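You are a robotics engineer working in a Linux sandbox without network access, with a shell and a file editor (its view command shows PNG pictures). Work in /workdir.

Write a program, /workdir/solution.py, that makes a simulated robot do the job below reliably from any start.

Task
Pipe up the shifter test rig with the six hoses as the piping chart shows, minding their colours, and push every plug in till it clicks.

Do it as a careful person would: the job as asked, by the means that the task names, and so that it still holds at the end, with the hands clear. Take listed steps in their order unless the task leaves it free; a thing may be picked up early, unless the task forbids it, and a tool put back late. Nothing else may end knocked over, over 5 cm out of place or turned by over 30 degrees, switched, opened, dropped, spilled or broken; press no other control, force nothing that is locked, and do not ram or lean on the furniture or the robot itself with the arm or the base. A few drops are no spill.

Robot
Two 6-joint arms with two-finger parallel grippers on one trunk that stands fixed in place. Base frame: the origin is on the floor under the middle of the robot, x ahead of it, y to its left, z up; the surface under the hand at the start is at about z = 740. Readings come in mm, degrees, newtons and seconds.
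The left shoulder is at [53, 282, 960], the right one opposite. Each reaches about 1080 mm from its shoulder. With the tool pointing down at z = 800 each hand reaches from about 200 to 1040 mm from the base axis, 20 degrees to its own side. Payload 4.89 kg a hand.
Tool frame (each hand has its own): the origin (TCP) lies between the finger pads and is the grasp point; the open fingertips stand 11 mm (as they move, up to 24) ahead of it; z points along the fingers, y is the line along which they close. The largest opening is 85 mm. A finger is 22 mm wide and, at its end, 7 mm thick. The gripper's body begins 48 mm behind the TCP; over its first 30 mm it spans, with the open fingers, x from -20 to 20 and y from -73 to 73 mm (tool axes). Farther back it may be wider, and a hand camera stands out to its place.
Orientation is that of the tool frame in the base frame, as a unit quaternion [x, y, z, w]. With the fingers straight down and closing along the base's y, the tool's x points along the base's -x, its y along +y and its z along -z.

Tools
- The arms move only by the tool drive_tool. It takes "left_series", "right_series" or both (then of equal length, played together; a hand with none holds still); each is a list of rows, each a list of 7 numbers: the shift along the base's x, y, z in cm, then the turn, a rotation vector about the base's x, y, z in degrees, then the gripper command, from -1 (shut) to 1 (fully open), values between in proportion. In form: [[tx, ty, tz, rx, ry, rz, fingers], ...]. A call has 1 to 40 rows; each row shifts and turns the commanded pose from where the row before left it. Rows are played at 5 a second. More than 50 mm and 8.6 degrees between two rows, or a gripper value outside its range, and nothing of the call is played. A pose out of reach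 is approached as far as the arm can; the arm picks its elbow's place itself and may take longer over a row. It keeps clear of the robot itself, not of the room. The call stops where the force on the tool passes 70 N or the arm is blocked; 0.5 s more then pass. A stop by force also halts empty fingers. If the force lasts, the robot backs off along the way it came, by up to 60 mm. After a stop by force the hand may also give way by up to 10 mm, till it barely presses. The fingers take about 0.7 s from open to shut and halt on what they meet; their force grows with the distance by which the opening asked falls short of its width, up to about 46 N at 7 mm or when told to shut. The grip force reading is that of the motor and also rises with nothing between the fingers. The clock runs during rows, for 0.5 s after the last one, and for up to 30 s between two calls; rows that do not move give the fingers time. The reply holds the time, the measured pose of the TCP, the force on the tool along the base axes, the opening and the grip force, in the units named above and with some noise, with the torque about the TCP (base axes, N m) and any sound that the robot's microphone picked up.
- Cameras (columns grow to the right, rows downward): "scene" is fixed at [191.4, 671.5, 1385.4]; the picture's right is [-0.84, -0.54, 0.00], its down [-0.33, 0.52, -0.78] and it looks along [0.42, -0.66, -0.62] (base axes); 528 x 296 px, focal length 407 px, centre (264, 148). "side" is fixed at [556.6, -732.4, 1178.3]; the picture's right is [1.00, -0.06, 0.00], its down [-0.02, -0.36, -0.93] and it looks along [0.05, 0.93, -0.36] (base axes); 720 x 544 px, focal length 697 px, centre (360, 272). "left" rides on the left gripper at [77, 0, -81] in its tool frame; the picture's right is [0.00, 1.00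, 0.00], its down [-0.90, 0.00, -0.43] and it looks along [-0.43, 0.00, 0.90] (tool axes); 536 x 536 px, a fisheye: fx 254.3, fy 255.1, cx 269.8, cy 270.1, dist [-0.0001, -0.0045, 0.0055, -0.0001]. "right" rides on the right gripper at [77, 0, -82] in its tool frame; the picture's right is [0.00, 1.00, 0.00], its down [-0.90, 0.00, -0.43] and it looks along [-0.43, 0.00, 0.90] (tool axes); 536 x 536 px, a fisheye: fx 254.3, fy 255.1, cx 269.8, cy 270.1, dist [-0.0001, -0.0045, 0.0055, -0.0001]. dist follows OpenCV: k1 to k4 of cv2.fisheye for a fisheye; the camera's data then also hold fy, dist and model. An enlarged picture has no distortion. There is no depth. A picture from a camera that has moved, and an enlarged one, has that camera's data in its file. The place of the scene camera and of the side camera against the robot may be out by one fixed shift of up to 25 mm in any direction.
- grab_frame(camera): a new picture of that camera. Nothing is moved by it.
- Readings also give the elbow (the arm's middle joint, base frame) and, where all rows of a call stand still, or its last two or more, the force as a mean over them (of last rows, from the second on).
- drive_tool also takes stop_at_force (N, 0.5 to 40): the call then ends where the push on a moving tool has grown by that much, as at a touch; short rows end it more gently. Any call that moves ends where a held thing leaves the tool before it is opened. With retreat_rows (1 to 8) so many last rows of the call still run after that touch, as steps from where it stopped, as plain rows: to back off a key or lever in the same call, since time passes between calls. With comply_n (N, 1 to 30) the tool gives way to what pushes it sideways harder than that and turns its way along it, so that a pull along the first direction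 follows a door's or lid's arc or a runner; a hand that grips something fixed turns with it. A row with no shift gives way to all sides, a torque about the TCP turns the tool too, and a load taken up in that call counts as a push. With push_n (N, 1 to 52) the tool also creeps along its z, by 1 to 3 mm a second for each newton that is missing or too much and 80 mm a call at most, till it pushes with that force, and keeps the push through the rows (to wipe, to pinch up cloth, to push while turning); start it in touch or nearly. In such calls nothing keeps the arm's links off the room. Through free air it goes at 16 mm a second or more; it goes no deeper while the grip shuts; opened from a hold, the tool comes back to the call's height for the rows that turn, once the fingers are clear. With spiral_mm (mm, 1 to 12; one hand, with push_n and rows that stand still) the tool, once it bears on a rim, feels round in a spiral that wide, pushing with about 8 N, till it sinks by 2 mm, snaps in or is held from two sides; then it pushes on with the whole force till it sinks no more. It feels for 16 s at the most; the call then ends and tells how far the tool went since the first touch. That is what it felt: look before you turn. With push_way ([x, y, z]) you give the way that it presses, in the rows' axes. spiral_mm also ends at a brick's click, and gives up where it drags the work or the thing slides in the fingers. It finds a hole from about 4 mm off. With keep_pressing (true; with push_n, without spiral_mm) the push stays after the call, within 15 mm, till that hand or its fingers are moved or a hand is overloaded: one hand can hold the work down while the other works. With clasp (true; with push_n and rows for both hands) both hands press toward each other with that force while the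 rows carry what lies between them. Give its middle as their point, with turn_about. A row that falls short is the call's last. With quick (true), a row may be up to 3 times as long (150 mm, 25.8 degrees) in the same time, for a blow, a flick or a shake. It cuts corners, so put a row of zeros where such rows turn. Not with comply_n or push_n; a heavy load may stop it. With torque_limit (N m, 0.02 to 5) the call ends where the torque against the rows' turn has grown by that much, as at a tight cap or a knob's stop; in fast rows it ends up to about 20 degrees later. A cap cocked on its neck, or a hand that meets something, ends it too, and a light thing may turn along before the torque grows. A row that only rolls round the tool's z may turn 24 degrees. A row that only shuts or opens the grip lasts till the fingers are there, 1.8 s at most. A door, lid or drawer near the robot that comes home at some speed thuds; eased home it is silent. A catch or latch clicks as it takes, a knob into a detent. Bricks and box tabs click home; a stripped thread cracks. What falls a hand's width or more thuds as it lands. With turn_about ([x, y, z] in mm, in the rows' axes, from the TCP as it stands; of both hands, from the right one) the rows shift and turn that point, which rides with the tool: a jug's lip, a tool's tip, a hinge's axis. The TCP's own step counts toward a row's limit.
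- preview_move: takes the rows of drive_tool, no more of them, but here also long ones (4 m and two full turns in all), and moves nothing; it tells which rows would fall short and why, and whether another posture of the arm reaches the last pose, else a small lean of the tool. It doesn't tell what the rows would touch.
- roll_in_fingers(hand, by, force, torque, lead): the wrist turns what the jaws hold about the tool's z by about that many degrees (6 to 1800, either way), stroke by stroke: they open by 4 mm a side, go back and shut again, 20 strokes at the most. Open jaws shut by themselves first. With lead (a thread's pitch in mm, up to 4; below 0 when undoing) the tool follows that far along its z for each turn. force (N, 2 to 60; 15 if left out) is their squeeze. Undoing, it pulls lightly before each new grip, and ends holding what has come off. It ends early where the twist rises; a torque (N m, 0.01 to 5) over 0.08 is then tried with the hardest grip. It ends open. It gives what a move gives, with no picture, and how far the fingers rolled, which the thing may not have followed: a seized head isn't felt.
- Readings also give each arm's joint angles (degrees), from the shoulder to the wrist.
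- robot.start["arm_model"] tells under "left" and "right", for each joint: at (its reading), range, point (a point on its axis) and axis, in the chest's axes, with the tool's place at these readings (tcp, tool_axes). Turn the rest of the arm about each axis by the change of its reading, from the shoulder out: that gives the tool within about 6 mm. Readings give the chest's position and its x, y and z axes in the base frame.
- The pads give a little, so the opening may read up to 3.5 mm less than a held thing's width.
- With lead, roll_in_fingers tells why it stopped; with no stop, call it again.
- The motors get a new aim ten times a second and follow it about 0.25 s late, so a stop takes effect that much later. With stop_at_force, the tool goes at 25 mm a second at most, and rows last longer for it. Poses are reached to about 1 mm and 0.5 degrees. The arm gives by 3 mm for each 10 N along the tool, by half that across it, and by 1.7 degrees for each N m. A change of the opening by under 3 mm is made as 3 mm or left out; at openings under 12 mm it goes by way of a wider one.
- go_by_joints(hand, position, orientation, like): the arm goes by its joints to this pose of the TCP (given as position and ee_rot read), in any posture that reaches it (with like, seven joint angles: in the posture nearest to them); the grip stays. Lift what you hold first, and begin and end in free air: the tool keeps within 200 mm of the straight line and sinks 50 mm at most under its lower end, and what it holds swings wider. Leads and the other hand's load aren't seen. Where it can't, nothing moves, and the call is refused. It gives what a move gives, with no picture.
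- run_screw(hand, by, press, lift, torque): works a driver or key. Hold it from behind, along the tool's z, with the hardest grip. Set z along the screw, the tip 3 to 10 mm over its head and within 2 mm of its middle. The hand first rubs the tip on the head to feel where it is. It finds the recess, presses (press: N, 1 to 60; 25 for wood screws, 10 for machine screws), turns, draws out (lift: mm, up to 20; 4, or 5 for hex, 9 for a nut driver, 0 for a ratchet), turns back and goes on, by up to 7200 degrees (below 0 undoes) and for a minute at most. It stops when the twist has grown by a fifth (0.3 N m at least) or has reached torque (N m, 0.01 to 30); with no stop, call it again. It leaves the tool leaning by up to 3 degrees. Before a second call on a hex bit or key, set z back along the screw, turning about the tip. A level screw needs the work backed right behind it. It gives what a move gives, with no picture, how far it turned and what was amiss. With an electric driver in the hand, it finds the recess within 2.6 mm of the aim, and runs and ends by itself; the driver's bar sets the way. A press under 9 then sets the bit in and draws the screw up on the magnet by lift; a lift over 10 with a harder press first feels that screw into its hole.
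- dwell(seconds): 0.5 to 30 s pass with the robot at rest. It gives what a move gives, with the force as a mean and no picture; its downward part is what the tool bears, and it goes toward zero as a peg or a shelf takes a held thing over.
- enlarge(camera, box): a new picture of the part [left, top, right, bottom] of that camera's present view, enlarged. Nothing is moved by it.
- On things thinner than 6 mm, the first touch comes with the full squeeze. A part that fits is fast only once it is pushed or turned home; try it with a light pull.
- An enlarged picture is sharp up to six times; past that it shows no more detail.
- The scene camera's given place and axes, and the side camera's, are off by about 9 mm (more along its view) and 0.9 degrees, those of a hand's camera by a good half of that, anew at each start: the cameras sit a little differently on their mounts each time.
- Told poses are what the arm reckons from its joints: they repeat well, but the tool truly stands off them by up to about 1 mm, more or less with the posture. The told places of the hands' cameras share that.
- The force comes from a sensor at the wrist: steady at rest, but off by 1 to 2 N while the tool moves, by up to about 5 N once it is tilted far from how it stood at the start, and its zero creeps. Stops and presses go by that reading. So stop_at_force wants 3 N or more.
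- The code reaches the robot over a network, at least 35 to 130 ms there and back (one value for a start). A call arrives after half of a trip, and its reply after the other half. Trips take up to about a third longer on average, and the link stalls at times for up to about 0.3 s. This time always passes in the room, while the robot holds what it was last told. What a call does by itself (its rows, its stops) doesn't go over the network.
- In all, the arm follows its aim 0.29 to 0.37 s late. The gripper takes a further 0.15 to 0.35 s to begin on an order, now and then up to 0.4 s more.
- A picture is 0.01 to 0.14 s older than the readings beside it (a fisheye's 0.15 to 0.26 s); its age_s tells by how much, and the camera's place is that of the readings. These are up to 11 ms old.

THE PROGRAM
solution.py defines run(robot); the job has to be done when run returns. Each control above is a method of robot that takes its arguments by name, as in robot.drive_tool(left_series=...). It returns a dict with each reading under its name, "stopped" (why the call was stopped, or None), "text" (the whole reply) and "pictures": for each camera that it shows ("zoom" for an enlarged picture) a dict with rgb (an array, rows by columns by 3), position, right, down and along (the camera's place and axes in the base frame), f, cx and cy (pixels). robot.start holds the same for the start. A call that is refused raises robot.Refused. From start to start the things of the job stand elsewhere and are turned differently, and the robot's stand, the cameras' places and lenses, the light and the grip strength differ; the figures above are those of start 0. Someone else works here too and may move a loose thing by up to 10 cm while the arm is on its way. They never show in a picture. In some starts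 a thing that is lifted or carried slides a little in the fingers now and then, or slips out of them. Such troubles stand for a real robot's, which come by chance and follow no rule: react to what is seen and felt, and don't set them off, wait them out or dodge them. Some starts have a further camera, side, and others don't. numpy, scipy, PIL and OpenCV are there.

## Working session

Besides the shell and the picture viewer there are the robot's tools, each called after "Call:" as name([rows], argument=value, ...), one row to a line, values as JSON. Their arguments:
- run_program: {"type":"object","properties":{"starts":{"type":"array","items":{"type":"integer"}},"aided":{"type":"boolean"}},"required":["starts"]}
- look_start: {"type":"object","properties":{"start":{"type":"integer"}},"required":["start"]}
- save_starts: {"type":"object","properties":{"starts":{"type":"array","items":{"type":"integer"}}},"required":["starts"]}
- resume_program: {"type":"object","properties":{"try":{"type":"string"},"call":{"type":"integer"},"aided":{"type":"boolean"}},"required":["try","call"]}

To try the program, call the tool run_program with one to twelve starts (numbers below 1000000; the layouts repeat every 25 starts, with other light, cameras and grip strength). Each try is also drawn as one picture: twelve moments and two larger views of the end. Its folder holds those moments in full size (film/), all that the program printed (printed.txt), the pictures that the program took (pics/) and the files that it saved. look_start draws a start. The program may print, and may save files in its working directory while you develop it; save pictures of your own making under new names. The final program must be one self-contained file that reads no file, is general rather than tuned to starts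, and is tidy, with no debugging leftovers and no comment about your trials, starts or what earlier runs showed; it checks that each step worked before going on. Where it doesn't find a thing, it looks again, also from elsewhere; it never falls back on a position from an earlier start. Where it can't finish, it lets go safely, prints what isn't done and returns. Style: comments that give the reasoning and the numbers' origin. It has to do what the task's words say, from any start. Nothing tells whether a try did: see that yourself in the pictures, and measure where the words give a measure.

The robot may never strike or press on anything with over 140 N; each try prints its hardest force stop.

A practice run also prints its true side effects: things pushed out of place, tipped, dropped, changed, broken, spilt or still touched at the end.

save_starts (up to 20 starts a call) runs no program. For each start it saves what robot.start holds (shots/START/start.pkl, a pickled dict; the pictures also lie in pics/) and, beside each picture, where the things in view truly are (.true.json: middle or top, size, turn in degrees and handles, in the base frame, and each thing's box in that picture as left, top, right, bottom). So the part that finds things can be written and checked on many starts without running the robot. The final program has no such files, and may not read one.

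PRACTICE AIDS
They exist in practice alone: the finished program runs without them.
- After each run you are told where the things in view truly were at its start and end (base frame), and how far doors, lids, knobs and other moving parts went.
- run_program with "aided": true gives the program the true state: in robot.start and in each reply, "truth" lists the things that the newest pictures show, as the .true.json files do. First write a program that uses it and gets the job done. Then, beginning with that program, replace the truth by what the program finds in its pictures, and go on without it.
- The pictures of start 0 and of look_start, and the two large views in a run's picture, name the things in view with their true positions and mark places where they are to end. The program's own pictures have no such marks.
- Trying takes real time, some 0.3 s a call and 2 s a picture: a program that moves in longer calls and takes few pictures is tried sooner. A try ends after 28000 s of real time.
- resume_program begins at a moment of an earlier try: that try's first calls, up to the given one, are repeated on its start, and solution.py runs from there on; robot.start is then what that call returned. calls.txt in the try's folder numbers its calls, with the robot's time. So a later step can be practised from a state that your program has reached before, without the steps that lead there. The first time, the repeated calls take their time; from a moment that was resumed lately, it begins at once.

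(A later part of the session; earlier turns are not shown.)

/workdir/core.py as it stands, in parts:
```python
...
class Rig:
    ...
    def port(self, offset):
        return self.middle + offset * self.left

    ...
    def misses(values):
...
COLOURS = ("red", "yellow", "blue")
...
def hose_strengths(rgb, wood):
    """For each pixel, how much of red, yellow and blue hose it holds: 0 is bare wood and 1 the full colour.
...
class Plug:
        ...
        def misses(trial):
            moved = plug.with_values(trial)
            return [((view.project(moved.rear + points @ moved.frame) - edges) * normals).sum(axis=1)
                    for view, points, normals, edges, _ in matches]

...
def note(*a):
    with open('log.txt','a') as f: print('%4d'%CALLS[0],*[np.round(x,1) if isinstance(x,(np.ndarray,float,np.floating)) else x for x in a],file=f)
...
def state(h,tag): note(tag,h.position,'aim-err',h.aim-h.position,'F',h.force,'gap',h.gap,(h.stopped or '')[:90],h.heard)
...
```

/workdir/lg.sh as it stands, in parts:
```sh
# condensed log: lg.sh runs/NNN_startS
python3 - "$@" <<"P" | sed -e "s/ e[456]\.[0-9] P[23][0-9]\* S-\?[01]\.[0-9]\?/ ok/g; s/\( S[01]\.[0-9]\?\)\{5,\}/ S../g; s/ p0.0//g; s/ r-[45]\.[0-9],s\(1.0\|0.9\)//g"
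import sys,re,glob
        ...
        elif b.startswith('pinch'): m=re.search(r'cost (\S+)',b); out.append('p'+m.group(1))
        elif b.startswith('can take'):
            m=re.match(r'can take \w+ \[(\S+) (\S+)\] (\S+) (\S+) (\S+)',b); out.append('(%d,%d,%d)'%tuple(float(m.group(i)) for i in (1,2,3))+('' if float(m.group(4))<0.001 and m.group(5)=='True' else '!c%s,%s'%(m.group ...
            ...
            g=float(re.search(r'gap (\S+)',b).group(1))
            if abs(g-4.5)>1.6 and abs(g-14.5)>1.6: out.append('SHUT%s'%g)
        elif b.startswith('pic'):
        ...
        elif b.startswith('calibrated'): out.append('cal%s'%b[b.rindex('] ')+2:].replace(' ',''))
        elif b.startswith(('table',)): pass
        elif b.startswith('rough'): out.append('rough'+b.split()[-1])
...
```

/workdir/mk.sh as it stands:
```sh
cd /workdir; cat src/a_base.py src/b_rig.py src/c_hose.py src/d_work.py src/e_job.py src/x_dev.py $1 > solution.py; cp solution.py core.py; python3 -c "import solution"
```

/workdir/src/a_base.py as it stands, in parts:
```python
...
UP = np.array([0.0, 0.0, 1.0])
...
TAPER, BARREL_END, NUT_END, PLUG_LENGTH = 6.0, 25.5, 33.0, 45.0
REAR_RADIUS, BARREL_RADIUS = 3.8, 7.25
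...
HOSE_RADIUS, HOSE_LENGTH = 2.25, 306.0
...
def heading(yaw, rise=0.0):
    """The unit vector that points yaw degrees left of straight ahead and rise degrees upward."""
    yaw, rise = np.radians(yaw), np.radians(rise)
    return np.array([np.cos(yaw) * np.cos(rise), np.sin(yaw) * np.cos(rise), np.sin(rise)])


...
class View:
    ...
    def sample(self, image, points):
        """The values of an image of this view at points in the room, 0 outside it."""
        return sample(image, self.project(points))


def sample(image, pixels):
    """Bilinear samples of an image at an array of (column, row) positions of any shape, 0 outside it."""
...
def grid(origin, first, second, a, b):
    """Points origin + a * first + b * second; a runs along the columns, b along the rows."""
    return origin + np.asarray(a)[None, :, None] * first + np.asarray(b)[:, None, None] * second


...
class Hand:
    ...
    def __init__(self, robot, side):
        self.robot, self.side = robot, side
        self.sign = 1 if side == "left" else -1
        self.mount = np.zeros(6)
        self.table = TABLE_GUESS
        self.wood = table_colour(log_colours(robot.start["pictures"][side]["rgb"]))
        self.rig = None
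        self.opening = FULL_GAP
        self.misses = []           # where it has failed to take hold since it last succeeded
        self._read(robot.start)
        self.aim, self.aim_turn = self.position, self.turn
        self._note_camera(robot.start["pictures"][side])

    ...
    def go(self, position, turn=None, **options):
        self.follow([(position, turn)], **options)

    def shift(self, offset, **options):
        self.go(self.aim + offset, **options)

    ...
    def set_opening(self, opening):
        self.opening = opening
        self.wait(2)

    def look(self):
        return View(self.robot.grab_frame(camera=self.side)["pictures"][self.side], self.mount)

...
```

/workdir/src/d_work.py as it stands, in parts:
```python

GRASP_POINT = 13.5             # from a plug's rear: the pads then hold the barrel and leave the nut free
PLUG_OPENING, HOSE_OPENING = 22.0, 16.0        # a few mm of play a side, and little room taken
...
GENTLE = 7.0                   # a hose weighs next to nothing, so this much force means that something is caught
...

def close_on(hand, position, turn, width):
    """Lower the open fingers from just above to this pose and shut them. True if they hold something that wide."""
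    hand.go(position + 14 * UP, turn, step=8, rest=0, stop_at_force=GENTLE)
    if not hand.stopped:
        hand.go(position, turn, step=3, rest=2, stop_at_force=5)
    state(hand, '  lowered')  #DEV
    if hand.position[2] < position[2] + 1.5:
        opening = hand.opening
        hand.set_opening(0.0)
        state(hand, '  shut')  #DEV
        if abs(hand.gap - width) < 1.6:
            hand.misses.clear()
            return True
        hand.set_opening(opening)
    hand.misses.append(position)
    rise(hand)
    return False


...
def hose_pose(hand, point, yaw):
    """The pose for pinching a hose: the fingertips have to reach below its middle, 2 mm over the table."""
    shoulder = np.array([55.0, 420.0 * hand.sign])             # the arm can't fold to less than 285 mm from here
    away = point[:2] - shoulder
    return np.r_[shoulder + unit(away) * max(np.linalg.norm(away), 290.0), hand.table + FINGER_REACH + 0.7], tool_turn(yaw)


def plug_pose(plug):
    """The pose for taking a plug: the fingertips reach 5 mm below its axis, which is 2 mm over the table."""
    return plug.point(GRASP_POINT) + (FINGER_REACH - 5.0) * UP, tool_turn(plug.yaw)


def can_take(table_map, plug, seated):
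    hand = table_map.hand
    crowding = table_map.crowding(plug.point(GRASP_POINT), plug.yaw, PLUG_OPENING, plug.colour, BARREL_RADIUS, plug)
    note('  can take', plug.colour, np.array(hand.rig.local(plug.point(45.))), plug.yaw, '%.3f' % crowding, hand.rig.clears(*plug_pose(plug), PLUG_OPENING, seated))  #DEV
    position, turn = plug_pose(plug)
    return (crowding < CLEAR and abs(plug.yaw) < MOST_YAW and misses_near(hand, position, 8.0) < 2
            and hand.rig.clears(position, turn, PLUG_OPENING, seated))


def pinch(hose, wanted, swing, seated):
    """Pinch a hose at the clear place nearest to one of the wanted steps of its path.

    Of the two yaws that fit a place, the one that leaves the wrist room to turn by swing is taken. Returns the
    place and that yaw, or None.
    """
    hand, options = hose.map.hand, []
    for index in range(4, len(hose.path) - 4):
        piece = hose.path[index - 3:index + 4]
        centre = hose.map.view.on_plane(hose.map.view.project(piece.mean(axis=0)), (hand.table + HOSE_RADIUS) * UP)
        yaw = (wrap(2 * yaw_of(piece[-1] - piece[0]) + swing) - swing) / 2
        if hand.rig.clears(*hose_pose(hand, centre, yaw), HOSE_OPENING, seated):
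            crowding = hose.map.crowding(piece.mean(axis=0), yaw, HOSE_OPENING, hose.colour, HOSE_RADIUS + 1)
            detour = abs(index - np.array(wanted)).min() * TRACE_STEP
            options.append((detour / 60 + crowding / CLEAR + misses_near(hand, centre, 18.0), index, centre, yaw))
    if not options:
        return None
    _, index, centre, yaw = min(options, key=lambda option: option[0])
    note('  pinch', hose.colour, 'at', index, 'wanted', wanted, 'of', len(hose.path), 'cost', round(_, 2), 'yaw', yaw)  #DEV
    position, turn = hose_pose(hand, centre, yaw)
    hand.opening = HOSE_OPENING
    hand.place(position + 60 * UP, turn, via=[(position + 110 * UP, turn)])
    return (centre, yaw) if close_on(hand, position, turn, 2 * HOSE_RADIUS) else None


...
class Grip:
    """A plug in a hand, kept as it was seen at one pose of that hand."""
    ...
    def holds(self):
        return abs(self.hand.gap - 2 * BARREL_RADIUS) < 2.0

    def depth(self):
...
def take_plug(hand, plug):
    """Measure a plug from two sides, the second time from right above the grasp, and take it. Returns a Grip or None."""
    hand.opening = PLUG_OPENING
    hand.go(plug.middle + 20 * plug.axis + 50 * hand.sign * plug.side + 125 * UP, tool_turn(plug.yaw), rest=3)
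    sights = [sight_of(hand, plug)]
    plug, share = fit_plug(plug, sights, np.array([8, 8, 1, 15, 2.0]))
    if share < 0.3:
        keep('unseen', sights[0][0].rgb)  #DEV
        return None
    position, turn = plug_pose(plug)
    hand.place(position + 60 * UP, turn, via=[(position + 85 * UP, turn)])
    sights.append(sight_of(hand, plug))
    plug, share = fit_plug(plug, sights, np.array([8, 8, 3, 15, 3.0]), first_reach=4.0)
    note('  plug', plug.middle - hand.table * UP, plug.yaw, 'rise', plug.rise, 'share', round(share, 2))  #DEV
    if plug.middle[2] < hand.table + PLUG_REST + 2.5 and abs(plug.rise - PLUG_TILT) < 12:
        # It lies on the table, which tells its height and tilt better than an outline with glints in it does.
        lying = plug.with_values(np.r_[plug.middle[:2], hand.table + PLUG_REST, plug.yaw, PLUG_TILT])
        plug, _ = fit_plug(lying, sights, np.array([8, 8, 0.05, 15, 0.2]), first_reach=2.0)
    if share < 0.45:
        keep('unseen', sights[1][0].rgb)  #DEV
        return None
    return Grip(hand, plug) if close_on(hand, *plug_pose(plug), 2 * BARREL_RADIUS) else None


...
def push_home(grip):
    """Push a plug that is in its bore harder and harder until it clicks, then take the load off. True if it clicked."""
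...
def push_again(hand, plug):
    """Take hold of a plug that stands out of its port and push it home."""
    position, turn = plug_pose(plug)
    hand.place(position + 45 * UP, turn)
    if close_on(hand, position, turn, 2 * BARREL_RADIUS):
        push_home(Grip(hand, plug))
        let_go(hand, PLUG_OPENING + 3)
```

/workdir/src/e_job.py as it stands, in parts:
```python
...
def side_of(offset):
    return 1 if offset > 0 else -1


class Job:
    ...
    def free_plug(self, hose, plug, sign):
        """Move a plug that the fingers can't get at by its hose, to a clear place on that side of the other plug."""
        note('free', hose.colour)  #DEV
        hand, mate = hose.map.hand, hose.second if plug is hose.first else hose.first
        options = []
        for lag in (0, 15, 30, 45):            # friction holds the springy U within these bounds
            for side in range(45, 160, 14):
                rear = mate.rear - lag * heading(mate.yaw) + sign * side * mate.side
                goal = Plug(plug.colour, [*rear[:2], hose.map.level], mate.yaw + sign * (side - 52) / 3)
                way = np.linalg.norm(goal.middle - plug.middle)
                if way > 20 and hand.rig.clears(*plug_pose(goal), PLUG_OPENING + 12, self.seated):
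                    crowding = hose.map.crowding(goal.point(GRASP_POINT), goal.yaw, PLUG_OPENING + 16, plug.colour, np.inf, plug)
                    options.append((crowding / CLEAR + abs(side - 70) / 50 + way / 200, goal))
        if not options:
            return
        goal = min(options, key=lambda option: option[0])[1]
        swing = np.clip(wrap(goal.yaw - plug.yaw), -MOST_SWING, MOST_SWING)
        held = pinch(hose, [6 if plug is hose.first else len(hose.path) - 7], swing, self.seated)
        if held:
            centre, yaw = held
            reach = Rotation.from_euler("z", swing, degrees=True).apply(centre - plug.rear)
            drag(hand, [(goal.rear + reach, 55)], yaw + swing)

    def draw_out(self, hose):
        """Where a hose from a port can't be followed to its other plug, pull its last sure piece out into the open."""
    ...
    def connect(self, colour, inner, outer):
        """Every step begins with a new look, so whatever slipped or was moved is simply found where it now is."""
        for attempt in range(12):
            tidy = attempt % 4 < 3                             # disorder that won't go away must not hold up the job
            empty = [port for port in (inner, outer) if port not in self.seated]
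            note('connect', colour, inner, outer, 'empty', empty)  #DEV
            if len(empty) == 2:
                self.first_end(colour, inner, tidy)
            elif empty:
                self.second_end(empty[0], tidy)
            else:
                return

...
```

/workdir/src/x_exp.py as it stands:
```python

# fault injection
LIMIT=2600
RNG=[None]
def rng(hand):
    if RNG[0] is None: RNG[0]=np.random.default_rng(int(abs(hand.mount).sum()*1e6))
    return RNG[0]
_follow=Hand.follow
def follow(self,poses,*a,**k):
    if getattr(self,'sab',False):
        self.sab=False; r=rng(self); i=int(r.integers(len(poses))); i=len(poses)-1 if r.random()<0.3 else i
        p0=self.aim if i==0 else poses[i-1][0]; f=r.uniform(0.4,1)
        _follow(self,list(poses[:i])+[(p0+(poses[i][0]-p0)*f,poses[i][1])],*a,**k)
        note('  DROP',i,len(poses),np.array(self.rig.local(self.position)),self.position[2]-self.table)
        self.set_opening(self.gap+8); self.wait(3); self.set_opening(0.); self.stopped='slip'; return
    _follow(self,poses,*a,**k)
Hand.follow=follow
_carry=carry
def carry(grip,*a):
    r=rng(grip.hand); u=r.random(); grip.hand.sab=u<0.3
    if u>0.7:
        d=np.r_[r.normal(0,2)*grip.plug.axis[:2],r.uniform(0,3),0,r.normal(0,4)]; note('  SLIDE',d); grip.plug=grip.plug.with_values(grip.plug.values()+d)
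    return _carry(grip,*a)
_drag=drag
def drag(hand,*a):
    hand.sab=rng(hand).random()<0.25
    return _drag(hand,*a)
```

```bash
cd /workdir && cp -r src v/src_run020 && python3 - <<'P'
import re
def sub(f,a,b):
    s=open('src/'+f).read(); assert s.count(a)==1,(f,a,s.count(a)); open('src/'+f,'w').write(s.replace(a,b))
sub('a_base.py','''    def look(self):
''','''    def holds(self, width):
        """Whether the shut fingers have something that wide between them. The pads give by up to 3.5 mm."""
        return -3.5 < self.gap - width < 1.6

    def look(self):
''')
sub('a_base.py',"# where it has failed to take hold since it last succeeded","# where it has lately failed to take hold")
sub('d_work.py',"GRASP_POINT = 13.5 ","GRASP_POINT = 13.0 ")
sub('d_work.py','''def close_on(hand, position, turn, width):
    """Lower the open fingers from just above to this pose and shut them. True if they hold something that wide."""
''','''def close_on(hand, position, turn, width, retreat=None):
    """Lower the open fingers from just above to this pose and shut them. True if they hold something that wide.

    Fingers that stop too wide try once more, shifted by retreat.
    """
''')
sub('d_work.py','''        if abs(hand.gap - width) < 1.6:
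            hand.misses.clear()
''','''        if retreat is not None and hand.gap > width and not hand.holds(width):
            hand.set_opening(opening)
            hand.shift(retreat, stop_at_force=5)
            hand.set_opening(0.0)
            state(hand, '  shut')  #DEV
        if hand.holds(width):
            hand.misses.clear()
''')
sub('d_work.py','''def can_take(table_map, plug, seated):
''','''def grasp(hand, plug):
    """Close on a plug's barrel from just above; pads that catch the nut's edge go back a little. Returns a Grip or None."""
    return Grip(hand, plug) if close_on(hand, *plug_pose(plug), 2 * BARREL_RADIUS, -2.5 * plug.axis) else None


def can_take(table_map, plug, seated):
''')
sub('d_work.py','''    return Grip(hand, plug) if close_on(hand, *plug_pose(plug), 2 * BARREL_RADIUS) else None
''','''    return grasp(hand, plug)
''')
sub('d_work.py','''    if close_on(hand, position, turn, 2 * BARREL_RADIUS):
        push_home(Grip(hand, plug))
''','''    grip = grasp(hand, plug)
    if grip is not None:
        push_home(grip)
''')
sub('d_work.py','''        return abs(self.hand.gap - 2 * BARREL_RADIUS) < 2.0
''','''        return self.hand.holds(2 * BARREL_RADIUS)
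''')
sub('d_work.py','''def pinch(hose, wanted, swing, seated):
''','''def hose_below(hand, colour, centre, yaw):
    """The point beside centre where a hose with that heading runs, or None if it is no longer there.

    The camera of a hand that hovers over a hose is in line with it, so one that rides on others shows no parallax.
    """
    view, side, across = hand.look(), heading(yaw + 90), np.arange(-14.0, 14.1, 0.5)
    strip = view.sample(hose_strengths(view.rgb, hand.wood), grid(centre, heading(yaw), side, np.arange(-5.0, 6), across))
    profile = ndimage.gaussian_filter1d(strip[..., COLOURS.index(colour)].mean(axis=1), 2.5)
    profile = (profile - np.percentile(profile, 25)) * (1 - (across / 25) ** 2)        # of two, the nearer one
    note('  below', across[profile.argmax()], '%.2f' % profile.max())  #DEV
    return centre + across[profile.argmax()] * side if profile.max() > 0.1 else None


def pinch(hose, wanted, swing, seated):
''')
sub('d_work.py','''    return (centre, yaw) if close_on(hand, position, turn, 2 * HOSE_RADIUS) else None
''','''    centre = hose_below(hand, hose.colour, centre, yaw)
    if centre is None:
        hand.misses.append(position)
        return None
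    position, turn = hose_pose(hand, centre, yaw)
    hand.go(position + 45 * UP, rest=0)
    return (centre, yaw) if close_on(hand, position, turn, 2 * HOSE_RADIUS) else None
''')
sub('e_job.py','''            reach = Rotation.from_euler("z", swing, degrees=True).apply(centre - plug.rear)
''','''            reach = Rotation.from_euler("z", swing, degrees=True).apply(centre - plug.rear)
            # Drawn back by its length first, since it may lie under a hose that hangs from a port.
            hand.shift(10 * UP - PLUG_LENGTH * plug.axis, step=10, rest=0, stop_at_force=GENTLE)
''')
sub('e_job.py','''        for attempt in range(12):
            tidy''','''        self.hands[side_of(inner)].misses.clear()
        for attempt in range(12):
            tidy''')
P
grep -n "hand.aim + way" src/d_work.py
python3 - <<'P'
s=open('/workdir/lg.sh').read()
s=s.replace("        elif b.startswith('can take'):","        elif b.startswith('below'):\n            v=b.split()\n            if abs(float(v[1]))>2 or float(v[2])<0.3: out.append('BELOW%s,%s'%(v[1],v[2]))\n        elif b.startswith('can take'):")
s=s.replace("if abs(g-4.5)>1.6 and","if abs(g-4)>2 and")
s=s.replace("        elif b.startswith(('table',)): pass","        elif b.startswith(('table','SLIDE')): pass\n        elif b.startswith('WATCH'): out.append('W'+b[b.index('F ['):b.index(\"['\")])\n        elif b.startswith('DROP'): out.append('DROP')")
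s=s.replace('''sed -e "s/ e[456]''','''sed -e "s/ CARRIED(0.0 slip) LAID(0.0 slip)//g; s/ DRAGGED(0.0 slip)//g; s/ stopped in row \\([0-9]*\\) ([a-z ]*)/ st\\1)/g; s/ e[456]''')
open('/workdir/lg.sh','w').write(s)
P
sh mk.sh src/x_exp.py; grep -n "call\|^ *[0-9]" runs/020_start24/calls.txt | awk 'NR>1' | sed -n '1,3p'; awk '{print}' runs/020_start24/calls.txt | grep -n " 8[56][0-9]\.[0-9]* *s\| 86[0-9]" | head
```

```text
190:    poses = [(hand.aim + way[0][1] * UP, None)]
2:2 4.2 s drive_tool
3:3 6.0 s drive_tool
4:4 9.0 s drive_tool
360:360 854.4 s drive_tool
361:361 855.9 s drive_tool
362:362 857.1 s drive_tool
363:363 858.5 s drive_tool
364:364 860.2 s drive_tool
365:365 861.2 s drive_tool
366:366 863.1 s drive_tool
367:367 863.2 s grab_frame
368:368 866.3 s drive_tool
369:369 867.7 s drive_tool
```

Call:
run_program(starts=[49,46,27,29,38,41,26,28])

```text
start 49: the program ran to its end; ended at 1799 s after 842 calls; force stops 0; side effects: none; picture: runs/021_start49/film.png
truly, at the start (base frame, mm): blue hose middle [618.0, 8.0, 743.0]; blue hose plug middle [719.0, 13.0, 747.0], turned -102.0 degrees; blue hose plug middle [708.0, -38.0, 747.0], turned -102.0 degrees; blue hose middle [676.0, -288.0, 746.0]; blue hose plug middle [763.0, -239.0, 747.0], turned -75.0 degrees; blue hose plug middle [776.0, -289.0, 747.0], turned -75.0 degrees; red hose middle [656.0, 158.0, 743.0]; red hose plug middle [746.0, 180.0, 747.0], turned -93.0 degrees; red hose plug middle [744.0, 128.0, 747.0], turned -93.0 degrees; red hose middle [590.0, -118.0, 743.0]; red hose plug middle [688.0, -95.0, 747.0], turned -92.0 degrees; red hose plug middle [686.0, -147.0, 747.0], turned -92.0 degrees; yellow hose middle [500.0, 146.0, 743.0]; yellow hose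 plug middle [599.0, 165.0, 748.0], turned -95.0 degrees; yellow hose plug middle [595.0, 113.0, 747.0], turned -94.0 degrees; yellow hose middle [569.0, -247.0, 743.0]
truly, at the end (base frame, mm): blue hose middle [681.0, 12.0, 766.0]; blue hose plug middle [775.0, 53.0, 785.0], turned -90.0 degrees; blue hose plug middle [775.0, -32.0, 785.0], turned -90.0 degrees; blue hose middle [684.0, -113.0, 764.0]; blue hose plug middle [775.0, -74.0, 785.0], turned -90.0 degrees; blue hose plug middle [775.0, -159.0, 785.0], turned -90.0 degrees; red hose middle [690.0, 114.0, 770.0]; red hose plug middle [775.0, 143.0, 785.0], turned -90.0 degrees; red hose plug middle [775.0, 93.0, 785.0], turned -90.0 degrees; red hose middle [684.0, -188.0, 768.0]; red hose plug middle [775.0, -119.0, 785.0], turned -89.0 degrees; red hose plug middle [775.0, -249.0, 785.0], turned -90.0 degrees; yellow hose middle [691.0, 103.0, 772.0]; yellow hose plug middle [775.0, 203.0, 785.0], turned -90.0 degrees; yellow hose plug middle [775.0, 13.0, 785.0], turned -91.0 degrees; yellow hose middle [682.0, -252.0, 767.0]
All twelve plugs are home.

start 46: the program ran to its end; ended at 1457 s after 717 calls; force stops 0; side effects: none; picture: runs/021_start46/film.png
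truly, at the start (base frame, mm): blue hose middle [660.0, 12.0, 743.0]; blue hose plug middle [758.0, 36.0, 747.0], turned -91.0 degrees; blue hose plug middle [757.0, -16.0, 747.0], turned -91.0 degrees; blue hose middle [649.0, -195.0, 750.0]; blue hose plug middle [742.0, -159.0, 747.0], turned -89.0 degrees; blue hose plug middle [743.0, -211.0, 747.0], turned -88.0 degrees; red hose middle [633.0, 174.0, 743.0]; red hose plug middle [731.0, 200.0, 747.0], turned -90.0 degrees; red hose plug middle [730.0, 148.0, 747.0], turned -90.0 degrees; red hose middle [576.0, -74.0, 743.0]; red hose plug middle [672.0, -106.0, 747.0], turned -123.0 degrees; red hose plug middle [643.0, -149.0, 747.0], turned -123.0 degrees; yellow hose middle [685.0, 299.0, 743.0]; yellow hose plug middle [786.0, 293.0, 747.0], turned -108.0 degrees; yellow hose plug middle [770.0, 244.0, 747.0], turned -108.0 degrees; yellow hose middle [579.0, -235.0, 743.0]
truly, at the end (base frame, mm): blue hose middle [682.0, 7.0, 765.0]; blue hose plug middle [775.0, 53.0, 785.0], turned -90.0 degrees; blue hose plug middle [775.0, -32.0, 785.0], turned -90.0 degrees; blue hose middle [689.0, -145.0, 771.0]; blue hose plug middle [775.0, -74.0, 785.0], turned -89.0 degrees; blue hose plug middle [774.0, -159.0, 785.0], turned -89.0 degrees; red hose middle [681.0, 128.0, 771.0]; red hose plug middle [775.0, 143.0, 785.0], turned -90.0 degrees; red hose plug middle [775.0, 93.0, 785.0], turned -90.0 degrees; red hose middle [685.0, -177.0, 771.0]; red hose plug middle [775.0, -119.0, 785.0], turned -90.0 degrees; red hose plug middle [775.0, -249.0, 785.0], turned -91.0 degrees; yellow hose middle [691.0, 107.0, 771.0]; yellow hose plug middle [775.0, 203.0, 785.0], turned -89.0 degrees; yellow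 hose plug middle [775.0, 13.0, 785.0], turned -91.0 degrees; yellow hose middle [682.0, -253.0, 770.0]
All twelve plugs are home.

start 27: the program ran to its end; ended at 2600 s after 1299 calls; force stops 0; side effects: none; picture: runs/021_start27/film.png
truly, at the start (base frame, mm): blue hose middle [651.0, 123.0, 743.0]; blue hose plug middle [751.0, 113.0, 747.0], turned -111.0 degrees; blue hose plug middle [732.0, 64.0, 747.0], turned -111.0 degrees; blue hose middle [594.0, -103.0, 743.0]; blue hose plug middle [693.0, -85.0, 747.0], turned -95.0 degrees; blue hose plug middle [689.0, -137.0, 747.0], turned -95.0 degrees; red hose middle [668.0, 263.0, 743.0]; red hose plug middle [765.0, 236.0, 747.0], turned -120.0 degrees; red hose plug middle [738.0, 192.0, 747.0], turned -120.0 degrees; red hose middle [561.0, 51.0, 743.0]; red hose plug middle [661.0, 39.0, 747.0], turned -112.0 degrees; red hose plug middle [642.0, -9.0, 747.0], turned -112.0 degrees; yellow hose middle [677.0, 367.0, 743.0]; yellow hose plug middle [772.0, 401.0, 747.0], turned -85.0 degrees; yellow hose plug middle [776.0, 349.0, 747.0], turned -85.0 degrees; yellow hose middle [709.0, -336.0, 743.0]
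truly, at the end (base frame, mm): blue hose middle [682.0, 107.0, 765.0]; blue hose plug middle [775.0, 153.0, 784.0], turned -91.0 degrees; blue hose plug middle [775.0, 68.0, 785.0], turned -90.0 degrees; blue hose middle [683.0, -21.0, 766.0]; blue hose plug middle [775.0, 26.0, 785.0], turned -90.0 degrees; blue hose plug middle [775.0, -59.0, 784.0], turned -90.0 degrees; red hose middle [680.0, 219.0, 768.0]; red hose plug middle [775.0, 243.0, 785.0], turned -90.0 degrees; red hose plug middle [775.0, 193.0, 785.0], turned -90.0 degrees; red hose middle [697.0, -69.0, 762.0]; red hose plug middle [775.0, -19.0, 785.0], turned -92.0 degrees; red hose plug middle [723.0, -79.0, 752.0], turned -146.0 degrees; yellow hose middle [693.0, 206.0, 764.0]; yellow hose plug middle [775.0, 303.0, 785.0], turned -89.0 degrees; yellow hose plug middle [775.0, 113.0, 785.0], turned -91.0 degrees; yellow hose middle [682.0, -151.0, 767.0]
dev time limit

start 29: the program ran to its end; ended at 2181 s after 1129 calls; force stops 0; side effects: none; picture: runs/021_start29/film.png
truly, at the start (base frame, mm): blue hose middle [585.0, 60.0, 743.0]; blue hose plug middle [681.0, 90.0, 747.0], turned -87.0 degrees; blue hose plug middle [683.0, 38.0, 747.0], turned -87.0 degrees; blue hose middle [468.0, -81.0, 744.0]; blue hose plug middle [566.0, -59.0, 748.0], turned -93.0 degrees; blue hose plug middle [564.0, -111.0, 747.0], turned -93.0 degrees; red hose middle [486.0, 134.0, 743.0]; red hose plug middle [581.0, 167.0, 747.0], turned -86.0 degrees; red hose plug middle [585.0, 115.0, 747.0], turned -86.0 degrees; red hose middle [595.0, -47.0, 743.0]; red hose plug middle [690.0, -15.0, 747.0], turned -86.0 degrees; red hose plug middle [694.0, -67.0,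 747.0], turned -86.0 degrees; yellow hose middle [610.0, 223.0, 743.0]; yellow hose plug middle [704.0, 260.0, 747.0], turned -84.0 degrees; yellow hose plug middle [710.0, 208.0, 747.0], turned -84.0 degrees; yellow hose middle [550.0, -344.0, 743.0]
truly, at the end (base frame, mm): blue hose middle [631.0, 62.0, 766.0]; blue hose plug middle [725.0, 103.0, 785.0], turned -90.0 degrees; blue hose plug middle [725.0, 18.0, 785.0], turned -90.0 degrees; blue hose middle [262.0, -249.0, 751.0]; blue hose plug middle [333.0, -182.0, 749.0], turned 145.0 degrees; blue hose plug middle [340.0, -205.0, 747.0], turned 112.0 degrees; red hose middle [630.0, 163.0, 769.0]; red hose plug middle [725.0, 193.0, 785.0], turned -90.0 degrees; red hose plug middle [725.0, 143.0, 785.0], turned -90.0 degrees; red hose middle [634.0, -134.0, 767.0]; red hose plug middle [725.0, -69.0, 785.0], turned -89.0 degrees; red hose plug middle [725.0, -199.0, 785.0], turned -90.0 degrees; yellow hose middle [642.0, 157.0, 770.0]; yellow hose plug middle [725.0, 253.0, 785.0], turned -89.0 degrees; yellow hose plug middle [725.0, 63.0, 785.0], turned -91.0 degrees; yellow hose middle [632.0, -202.0, 768.0]
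Not done: no plug is home in air block Y, gear valve P.

start 38: the program ran to its end; ended at 1283 s after 616 calls; force stops 0; side effects: none; picture: runs/021_start38/film.png
truly, at the start (base frame, mm): blue hose middle [606.0, 79.0, 743.0]; blue hose plug middle [706.0, 66.0, 747.0], turned -113.0 degrees; blue hose plug middle [686.0, 18.0, 747.0], turned -113.0 degrees; blue hose middle [497.0, -139.0, 743.0]; blue hose plug middle [596.0, -121.0, 747.0], turned -94.0 degrees; blue hose plug middle [592.0, -172.0, 747.0], turned -94.0 degrees; red hose middle [600.0, 232.0, 743.0]; red hose plug middle [700.0, 231.0, 747.0], turned -105.0 degrees; red hose plug middle [687.0, 181.0, 747.0], turned -105.0 degrees; red hose middle [590.0, -82.0, 743.0]; red hose plug middle [672.0, -32.0, 747.0], turned -64.0 degrees; red hose plug middle [694.0, -79.0, 747.0], turned -64.0 degrees; yellow hose middle [598.0, 349.0, 743.0]; yellow hose plug middle [699.0, 346.0, 747.0], turned -107.0 degrees; yellow hose plug middle [684.0, 296.0, 747.0], turned -107.0 degrees; yellow hose middle [474.0, -222.0, 743.0]
truly, at the end (base frame, mm): blue hose middle [631.0, 62.0, 767.0]; blue hose plug middle [725.0, 103.0, 785.0], turned -90.0 degrees; blue hose plug middle [725.0, 18.0, 785.0], turned -90.0 degrees; blue hose middle [632.0, -64.0, 765.0]; blue hose plug middle [725.0, -24.0, 785.0], turned -90.0 degrees; blue hose plug middle [725.0, -109.0, 785.0], turned -90.0 degrees; red hose middle [629.0, 169.0, 772.0]; red hose plug middle [725.0, 193.0, 785.0], turned -90.0 degrees; red hose plug middle [725.0, 143.0, 785.0], turned -90.0 degrees; red hose middle [633.0, -129.0, 769.0]; red hose plug middle [725.0, -69.0, 785.0], turned -89.0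 degrees; red hose plug middle [725.0, -199.0, 785.0], turned -90.0 degrees; yellow hose middle [641.0, 156.0, 772.0]; yellow hose plug middle [725.0, 253.0, 785.0], turned -90.0 degrees; yellow hose plug middle [725.0, 63.0, 785.0], turned -91.0 degrees; yellow hose middle [632.0, -200.0, 771.0]
All twelve plugs are home.

start 41: the program ran to its end; ended at 1442 s after 670 calls; force stops 0; side effects: none; picture: runs/021_start41/film.png
truly, at the start (base frame, mm): blue hose middle [586.0, 78.0, 746.0]; blue hose plug middle [684.0, 69.0, 748.0], turned -111.0 degrees; blue hose plug middle [672.0, 24.0, 747.0], turned -108.0 degrees; blue hose middle [503.0, -148.0, 743.0]; blue hose plug middle [603.0, -135.0, 747.0], turned -98.0 degrees; blue hose plug middle [596.0, -186.0, 747.0], turned -98.0 degrees; red hose middle [589.0, 149.0, 746.0]; red hose plug middle [674.0, 204.0, 747.0], turned -71.0 degrees; red hose plug middle [689.0, 156.0, 747.0], turned -72.0 degrees; red hose middle [577.0, -47.0, 743.0]; red hose plug middle [673.0, -17.0, 747.0], turned -88.0 degrees; red hose plug middle [675.0, -69.0, 747.0], turned -88.0 degrees; yellow hose middle [650.0, 376.0, 743.0]; yellow hose plug middle [746.0, 347.0, 747.0], turned -122.0 degrees; yellow hose plug middle [719.0, 303.0, 747.0], turned -122.0 degrees; yellow hose middle [502.0, -275.0, 743.0]
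truly, at the end (base frame, mm): blue hose middle [632.0, 56.0, 765.0]; blue hose plug middle [725.0, 103.0, 785.0], turned -90.0 degrees; blue hose plug middle [725.0, 18.0, 785.0], turned -90.0 degrees; blue hose middle [632.0, -65.0, 765.0]; blue hose plug middle [725.0, -24.0, 785.0], turned -90.0 degrees; blue hose plug middle [725.0, -109.0, 785.0], turned -90.0 degrees; red hose middle [629.0, 165.0, 776.0]; red hose plug middle [725.0, 143.0, 785.0], turned 90.0 degrees; red hose plug middle [725.0, 193.0, 785.0], turned 91.0 degrees; red hose middle [635.0, -135.0, 768.0]; red hose plug middle [725.0, -69.0, 785.0], turned -90.0 degrees; red hose plug middle [725.0, -199.0, 785.0], turned -91.0 degrees; yellow hose middle [642.0, 156.0, 770.0]; yellow hose plug middle [725.0, 253.0, 785.0], turned -90.0 degrees; yellow hose plug middle [725.0, 63.0, 785.0], turned -91.0 degrees; yellow hose middle [632.0, -202.0, 767.0]
All twelve plugs are home.

start 26: the program ran to its end; ended at 1756 s after 871 calls; force stops 0; side effects: none; picture: runs/021_start26/film.png
truly, at the start (base frame, mm): blue hose middle [596.0, 138.0, 743.0]; blue hose plug middle [696.0, 132.0, 747.0], turned -109.0 degrees; blue hose plug middle [680.0, 82.0, 747.0], turned -109.0 degrees; blue hose middle [614.0, -118.0, 743.0]; blue hose plug middle [709.0, -84.0, 747.0], turned -85.0 degrees; blue hose plug middle [713.0, -136.0, 747.0], turned -85.0 degrees; red hose middle [636.0, 241.0, 743.0]; red hose plug middle [736.0, 255.0, 747.0], turned -97.0 degrees; red hose plug middle [730.0, 204.0, 747.0], turned -97.0 degrees; red hose middle [631.0, 24.0, 743.0]; red hose plug middle [731.0, 38.0, 747.0], turned -97.0 degrees; red hose plug middle [725.0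, -14.0, 747.0], turned -97.0 degrees; yellow hose middle [674.0, 387.0, 743.0]; yellow hose plug middle [775.0, 383.0, 747.0], turned -107.0 degrees; yellow hose plug middle [760.0, 333.0, 747.0], turned -107.0 degrees; yellow hose middle [650.0, -243.0, 743.0]
truly, at the end (base frame, mm): blue hose middle [681.0, 112.0, 766.0]; blue hose plug middle [775.0, 153.0, 785.0], turned -90.0 degrees; blue hose plug middle [775.0, 68.0, 785.0], turned -90.0 degrees; blue hose middle [680.0, -18.0, 770.0]; blue hose plug middle [775.0, 26.0, 785.0], turned -90.0 degrees; blue hose plug middle [775.0, -59.0, 785.0], turned -90.0 degrees; red hose middle [679.0, 218.0, 770.0]; red hose plug middle [775.0, 243.0, 785.0], turned -90.0 degrees; red hose plug middle [775.0, 193.0, 785.0], turned -90.0 degrees; red hose middle [742.0, -104.0, 782.0]; red hose plug middle [775.0, -20.0, 785.0], turned -88.0 degrees; red hose plug middle [775.0, -149.0, 785.0], turned -89.0 degrees; yellow hose middle [691.0, 205.0, 770.0]; yellow hose plug middle [775.0, 303.0, 785.0], turned -89.0 degrees; yellow hose plug middle [775.0, 113.0, 785.0], turned -91.0 degrees; yellow hose middle [683.0, -149.0, 767.0]
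All twelve plugs are home.

start 28: the program ran to its end; ended at 1162 s after 572 calls; force stops 0; side effects: none; picture: runs/021_start28/film.png
truly, at the start (base frame, mm): blue hose middle [607.0, 115.0, 743.0]; blue hose plug middle [708.0, 116.0, 747.0], turned -104.0 degrees; blue hose plug middle [696.0, 66.0, 747.0], turned -104.0 degrees; blue hose middle [539.0, -184.0, 743.0]; blue hose plug middle [619.0, -123.0, 747.0], turned -68.0 degrees; blue hose plug middle [639.0, -171.0, 747.0], turned -68.0 degrees; red hose middle [604.0, 189.0, 743.0]; red hose plug middle [702.0, 211.0, 747.0], turned -92.0 degrees; red hose plug middle [700.0, 159.0, 747.0], turned -92.0 degrees; red hose middle [596.0, -30.0, 743.0]; red hose plug middle [697.0, -31.0, 747.0], turned -105.0 degrees; red hose plug middle [683.0, -81.0, 747.0], turned -105.0 degrees; yellow hose middle [539.0, 317.0, 743.0]; yellow hose plug middle [640.0, 320.0, 747.0], turned -103.0 degrees; yellow hose plug middle [628.0, 269.0, 747.0], turned -103.0 degrees; yellow hose middle [591.0, -330.0, 743.0]
truly, at the end (base frame, mm): blue hose middle [632.0, 58.0, 765.0]; blue hose plug middle [725.0, 103.0, 785.0], turned -90.0 degrees; blue hose plug middle [725.0, 18.0, 785.0], turned -90.0 degrees; blue hose middle [632.0, -65.0, 764.0]; blue hose plug middle [725.0, -24.0, 785.0], turned -90.0 degrees; blue hose plug middle [725.0, -109.0, 785.0], turned -90.0 degrees; red hose middle [630.0, 163.0, 770.0]; red hose plug middle [725.0, 193.0, 785.0], turned -90.0 degrees; red hose plug middle [725.0, 143.0, 785.0], turned -90.0 degrees; red hose middle [633.0, -133.0, 768.0]; red hose plug middle [725.0, -69.0, 785.0], turned -89.0 degrees; red hose plug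 middle [725.0, -199.0, 785.0], turned -91.0 degrees; yellow hose middle [641.0, 157.0, 770.0]; yellow hose plug middle [725.0, 253.0, 785.0], turned -89.0 degrees; yellow hose plug middle [725.0, 63.0, 785.0], turned -91.0 degrees; yellow hose middle [632.0, -201.0, 767.0]
All twelve plugs are home.
```

```bash
cd /workdir && sh lg.sh 021_start27 | cut -c1-6000; sh lg.sh 021_start29 | cut -c1-6000;  grep -h "below" runs/021*/log.txt | awk '{print $4}' | sort -n | awk '{a[NR]=$1} END{print NR, a[1],a[2],a[3],a[5],a[10],a[20],a[int(NR/2)],a[NR]}'
```

```text
== runs/021_start27
rough0.7 cal0.0[6,7,5,4,5] cal0.1[7,6,6,4,5] | 75 Tr-1 | 119 Tb-1 | 158 Tb1 | 204 Tr1 DROP DRAGGED(2.4 slip) | 249 Ty1 | 284 Ty-1 | 325 b21/2: (257,27,-10) INHAND[-2.6, -0.9, -3.2],0.5 e4.9 P38 P40* S0.1 | 386 b21/1: (117,213,70) DROP | 414 b21/1: (47,152,40) INHAND[-4.7, 1.4, -3.6],0.4 LAID(14.1 ) | 451 b21/1: (74,140,50) DROP | 481 b21/1: (-1,85,10) INHAND[0.3, 1.2, 0.8],0.3 LAID(14.1 ) | 515 b21/1: (73,144,50) INHAND[-0.2, 1.7, -1.1],0.4 LAID(14.1 ) | 553 b21/1: (72,142,50) INHAND[-0.1, 1.2, -1.0],0.4 LAID(14.1 ) | 590 b21/1: (72,145,50) DROP | 620 b21/1: (1,85,10) INHAND[0.2, 1.4, -0.9],0.3 LAID(14.1 ) | 656 b21/1: (70,145,50) INHAND[-2.7, 1.6, -2.0],0.4 LAID(14.1 ) | 693 b21/1: (72,137,50) INHAND[-0.7, 1.2, -1.6],0.4 LAID(14.1 ) | 729 b21/1: (70,146,50) DROP | 758 y66/2: (265,338,0) INHAND[-3.0, 1.4, -2.9],0.4 ok | 817 y66/1: (187,259,100) DROP | 847 y66/1: (49,189,20) INHAND[-1.7, 0.6, -2.1],0.4 LAID(14.1 ) | 885 y66/1: (96,254,50) DROP | 914 y66/1: (22,170,10) INHAND[-0.1, -0.7, -0.3],0.4 LAID(14.1 ) | 953 y66/1: (76,249,40) INHAND[-0.8, -1.8, -1.1],0.4 LAID(14.1 ) | 991 y66/1: (77,249,40) DROP | 1022 y66/1: (17,154,0) DROP WF [-0. 0. -0.4] None thud  | 1054 y66/1: (16,161,0) DROP | 1085 y66/1: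 (16,156,0) INHAND[-0.9, -0.6, -0.2],0.4 LAID(14.1 st12) | 1122 y66/1: (73,249,40) DROP | 1150 y66/1: (57,211,30) INHAND[-1.9, 0.7, -1.2],0.4 e-1.0 e-1.5 e4.7 P38 P51 WF [-66. 1.5 9.2] None  P66 LAID(14.1 st3) S0.7 | 1212 r146/2: (263,188,0) INHAND[-1.5, 1.9, -0.6],0.4 LAID(14.4 ) | 1260 r146/2: | 1269 Tr1 HIGH | 1317 r146/2: (283,109,-30) INHAND[0.1, 1.6, -0.5],0.4 ok | 1375 r146/1: (85,341,60) DROP | 1409 r146/1: (0,210,10)!c0.000,False FREE BELOW3.5,0.94 DROP | 1438 r146/1: (19,222,20) INHAND[0.0, 1.6, -1.1],0.4 e5.7 P29 P34* S1. | 1480 b-21/2: (264,-188,0) ok | 1541 b-21/1: (174,-211,-90) INHAND[-3.4, 0.1, -1.7],0.8 ok | 1593 r-66/2: (259,-20,10) DROP | 1632 r-66/2: | 1641 Tr-1 HIGH | 1697 r-66/2: | 1703 Tr-1 HIGH | 1749 r-66/2: (269,-154,-20)!c1.154,True FREE LOWERED(15.6 st7) | 1780 r-66/2: | 1783 Tr-1 HIGH | 1828 r-66/2: (256,-32,10)!c1.456,True FREE p0.7 | 1859 r-66/2: (272,6,0) DROP | 1897 r-66/2: (54,-115,20) INHAND[-1.8, -0.2, -3.2],0.9 ok | 1940 r-66/1: (197,56,110)!c0.072,True FREE DRAGGED(2.7 st21) | 1973 r-66/1: (70,-112,-40)!c0.089,True FREE p0.8 BELOW-11.0,0.64 LOWERED(15.9 st5) | 1988 r-66/1: (69,-112,-40)!c0.086,True FREE p1.2 BELOW-10.5,0.73 LOWERED(15.9 st5) | 2004 r-66/1: (67,-113,-40)!c0.367,True FREE p1.5 DRAGGED(2.7 ) | 2041 y-146/2: (269,-328,0) ok | 2099 y-146/1: | 2112 y-146/1: | 2118 y-146/1: (176,-339,-90) DROP | 2156 y-146/1: | 2169 y-146/1: | 2175 y-146/1: | 2178 y-146/1: (15,-232,-10) ok S0.7 S0.?0.0@-196 pic105seat S0.?0.0@-196 pic106seat S0.?0.0@-196 pic107seat S..?0.0@106 pic108seat S0.?0.0@106 pic109seat S0.?0.0@106 pic110seat S0.6 S1.2 S0.6 | 2254 b21/1: (1,93,10)!c0.005,False FREE p0.5 DROP | 2286 b21/1: (24,108,10)!c0.000,False FREE p0.3 | 2314 b21/1: (29,108,0) r-12.0,s1.0 INHAND[-0.3, 2.4, -0.0],0.4 LAID(14.4 ) | 2350 b21/1: (65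,118,20)!c0.081,True FREE DRAGGED(2.7 st12) | 2380 b21/1: (36,127,10) r-14.6,s1.0 INHAND[-1.7, 2.3, -2.1],0.4 LAID(14.4 st11) | 2415 b21/1: (59,129,20)!c0.008,True r-16.3,s1.0 e4.4 P37 P42 P47* S-0.1 | 2460 r-66/1: (45,-159,-70)!c0.003,False FREE p2.8 BELOW-12.0,0.56 LOWERED(15.6 st5) | 2479 r-66/1: (53,-162,-70)!c0.006,False FREE p4.1 BELOW-3.5,0.95 DRAGGED(4.5 st2) | 2503 r-66/1: (54,-153,-70)!c0.000,False FREE p4.0 LOWERED(15.9 st7) | 2520 r-66/1: (57,-155,-70)!c0.000,False FREE p2.7 LOWERED(15.6 st6) | 2537 r-66/1: (61,-156,-70)!c0.021,False FREE p4.4 BELOW-4.0,0.88 LOWERED(15.6 st6) | 2554 r-66/1: (59,-155,-70)!c0.015,False FREE p4.0 DRAGGED(3.3 st2) | 2575 r-66/1: (49,-149,-60)!c1.344,False FREE p5.4 BELOW-4.5,0.83 LOWERED(15.9 st6) | 2591 r-66/1: (49,-148,-60)!c1.067,False FREE p4.6
2594 dev time limit
== runs/021_start29
rough0.6 cal0.2[6,6,6,4,5] cal0.1[7,5,6,4,5] | 75 Tb-1 DROP DRAGGED(3.9 slip) | 118 Tb-1 HIGH DROP | 169 Tr1 | 211 Ty-1 | 244 Tr-1 | 286 Tb1 | 327 Ty1 | 370 b21/2: (259,21,-10) ok | 426 b21/1: (117,216,70) DROP | 459 b21/1: (-8,69,0)!c0.000,False FREE DROP | 489 b21/1: (-4,66,0)!c0.000,False FREE | 516 b21/1: (4,100,10) ok | 557 y66/2: (250,302,-10) ok | 610 y66/1: (172,254,90) ok | 660 r146/2: (265,173,-10) ok | 713 r146/1: (175,338,90) ok | 763 b-21/2: | 768 Tb-1 HIGH DROP | 808 b-21/2: | 810 Tb-1 HIGH p0.6 BELOW-4.0,0.82 DROP DRAGGED(2.7 slip) | 856 b-21/2: | 859 Tb-1 HIGH | 904 b-21/2: (306,-310,-60)!c0.865,True FREE p0.3 BELOW3.0,0.80 LOWERED(15.6 st7) DRAGGED(2.7 ) | 934 b-21/2: | 937 Tb-1 HIGH LOWERED(15.6 st7) DRAGGED(2.7 ) | 982 b-21/2: | 985 Tb-1 HIGH LOWERED(15.9 st7) | 1030 b-21/2: | 1034 Tb-1 HIGH | 1079 b-21/2: (302,-312,-60)!c2.087,True FREE p0.4 BELOW4.5,0.77 | 1110 b-21/2: (271,-165,40)!c1.846,True FREE p0.7 DROP | 1140 b-21/2: |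 1150 Tb-1 HIGH BELOW-7.0,0.76 LOWERED(16.5 st6) | 1168 b-21/2: | 1178 Tb-1 HIGH LOWERED(15.6 st6) | 1198 b-21/2: | 1208 Tb-1 HIGH LOWERED(16.5 st6) | 1226 r-66/2: (263,-55,0) ok | 1284 r-66/1: (107,-258,-70) ok | 1330 y-146/2: (238,-331,0) ok | 1383 y-146/1: (172,-341,-90) e4.7 P38 P43 P50* S-0.1 S-0. S0.8 S0.2 S-0.9?0.1@-106 pic68seat S0.?0.0@-106 pic69seat S-8.6?0.1@-106 pic70seat S0.9 S-1.4?0.1@-21 pic71seat S0.?0.0@-21 pic72seat S-8.3?0.1@-21 pic73seat S.. | 1473 b-21/2: | 1478 Tb-1 HIGH LOWERED(15.9 st6) | 1495 b-21/2: (323,-209,30)!c0.179,True FREE p0.2 BELOW2.5,0.64 LOWERED(15.9 st6) | 1512 b-21/2: | 1521 Tb-1 HIGH LOWERED(15.9 st6) | 1540 b-21/2: | 1550 Tb-1 HIGH LOWERED(15.9 st6) | 1568 b-21/2: | 1578 Tb-1 HIGH LOWERED(15.9 st6) | 1596 b-21/2: | 1605 Tb-1 HIGH LOWERED(15.9 st6) | 1623 b-21/2: | 1626 Tb-1 HIGH LOWERED(16.5 st6) | 1641 b-21/2: | 1651 Tb-1 HIGH LOWERED(15.9 st6) | 1669 b-21/2: | 1672 Tb-1 HIGH LOWERED(16.5 st6) | 1689 b-21/2: | 1699 Tb-1 HIGH LOWERED(16.5 st6) | 1717 b-21/2: | 1726 Tb-1 HIGH LOWERED(15.6 st6) | 1744 b-21/2: (322,-257,-10)!c0.626,True FREE p0.7 DROP S0.1 S0.5 S0.4 S-1.1?0.1@-106 pic103seat S9.6?0.0@-106 pic104seat S-8.1?0.1@-106 pic105seat S0.9 S-0.9?0.1@-21 pic106seat S0.?0.0@-21 pic107seat S-8.5?0.1@-21 pic108seat S.. | 1812 b-21/2: | 1824 Tb-1 HIGH LOWERED(15.9 st6) | 1842 b-21/2: | 1852 Tb-1 HIGH LOWERED(15.6 st6) | 1870 b-21/2: | 1880 Tb-1 HIGH BELOW-2.5,0.88 LOWERED(15.9 st6) | 1898 b-21/2: | 1907 Tb-1 HIGH LOWERED(15.6 st6) | 1925 b-21/2: | 1934 Tb-1 HIGH BELOW-2.5,0.83 LOWERED(15.9 st6) | 1951 b-21/2: | 1960 Tb-1 HIGH BELOW-3.0,0.81 LOWERED(15.6 st6) | 1978 b-21/2: | 1987 Tb-1 HIGH BELOW-3.0,0.86 LOWERED(15.6 st6) | 2005 b-21/2: | 2015 Tb-1 HIGH LOWERED(15.6 st6) | 2032 b-21/2: | 2042 Tb-1 HIGH LOWERED(15.9 st6) | 2060 b-21/2: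 | 2069 Tb-1 HIGH LOWERED(15.6 st6) | 2087 b-21/2: | 2096 Tb-1 HIGH LOWERED(15.9 st6) | 2114 b-21/2: | 2123 Tb-1 HIGH BELOW-2.5,0.80 LOWERED(15.6 st6) S0.3 S0.8 S0.3 S-0.9?0.1@-106 pic145seat S9.6?0.0@-106 pic146seat S-8.?0.1@-106 pic147seat S0.9 S-0.1?0.1@-21 pic148seat S0.?0.0@-21 pic149seat S-7.8?0.1@-21 pic150seat S..
2177 Not done: no plug is home in air block Y, gear valve P.
162 0.50 0.54 0.55 0.56 0.63 0.66 0.78 0.96
```

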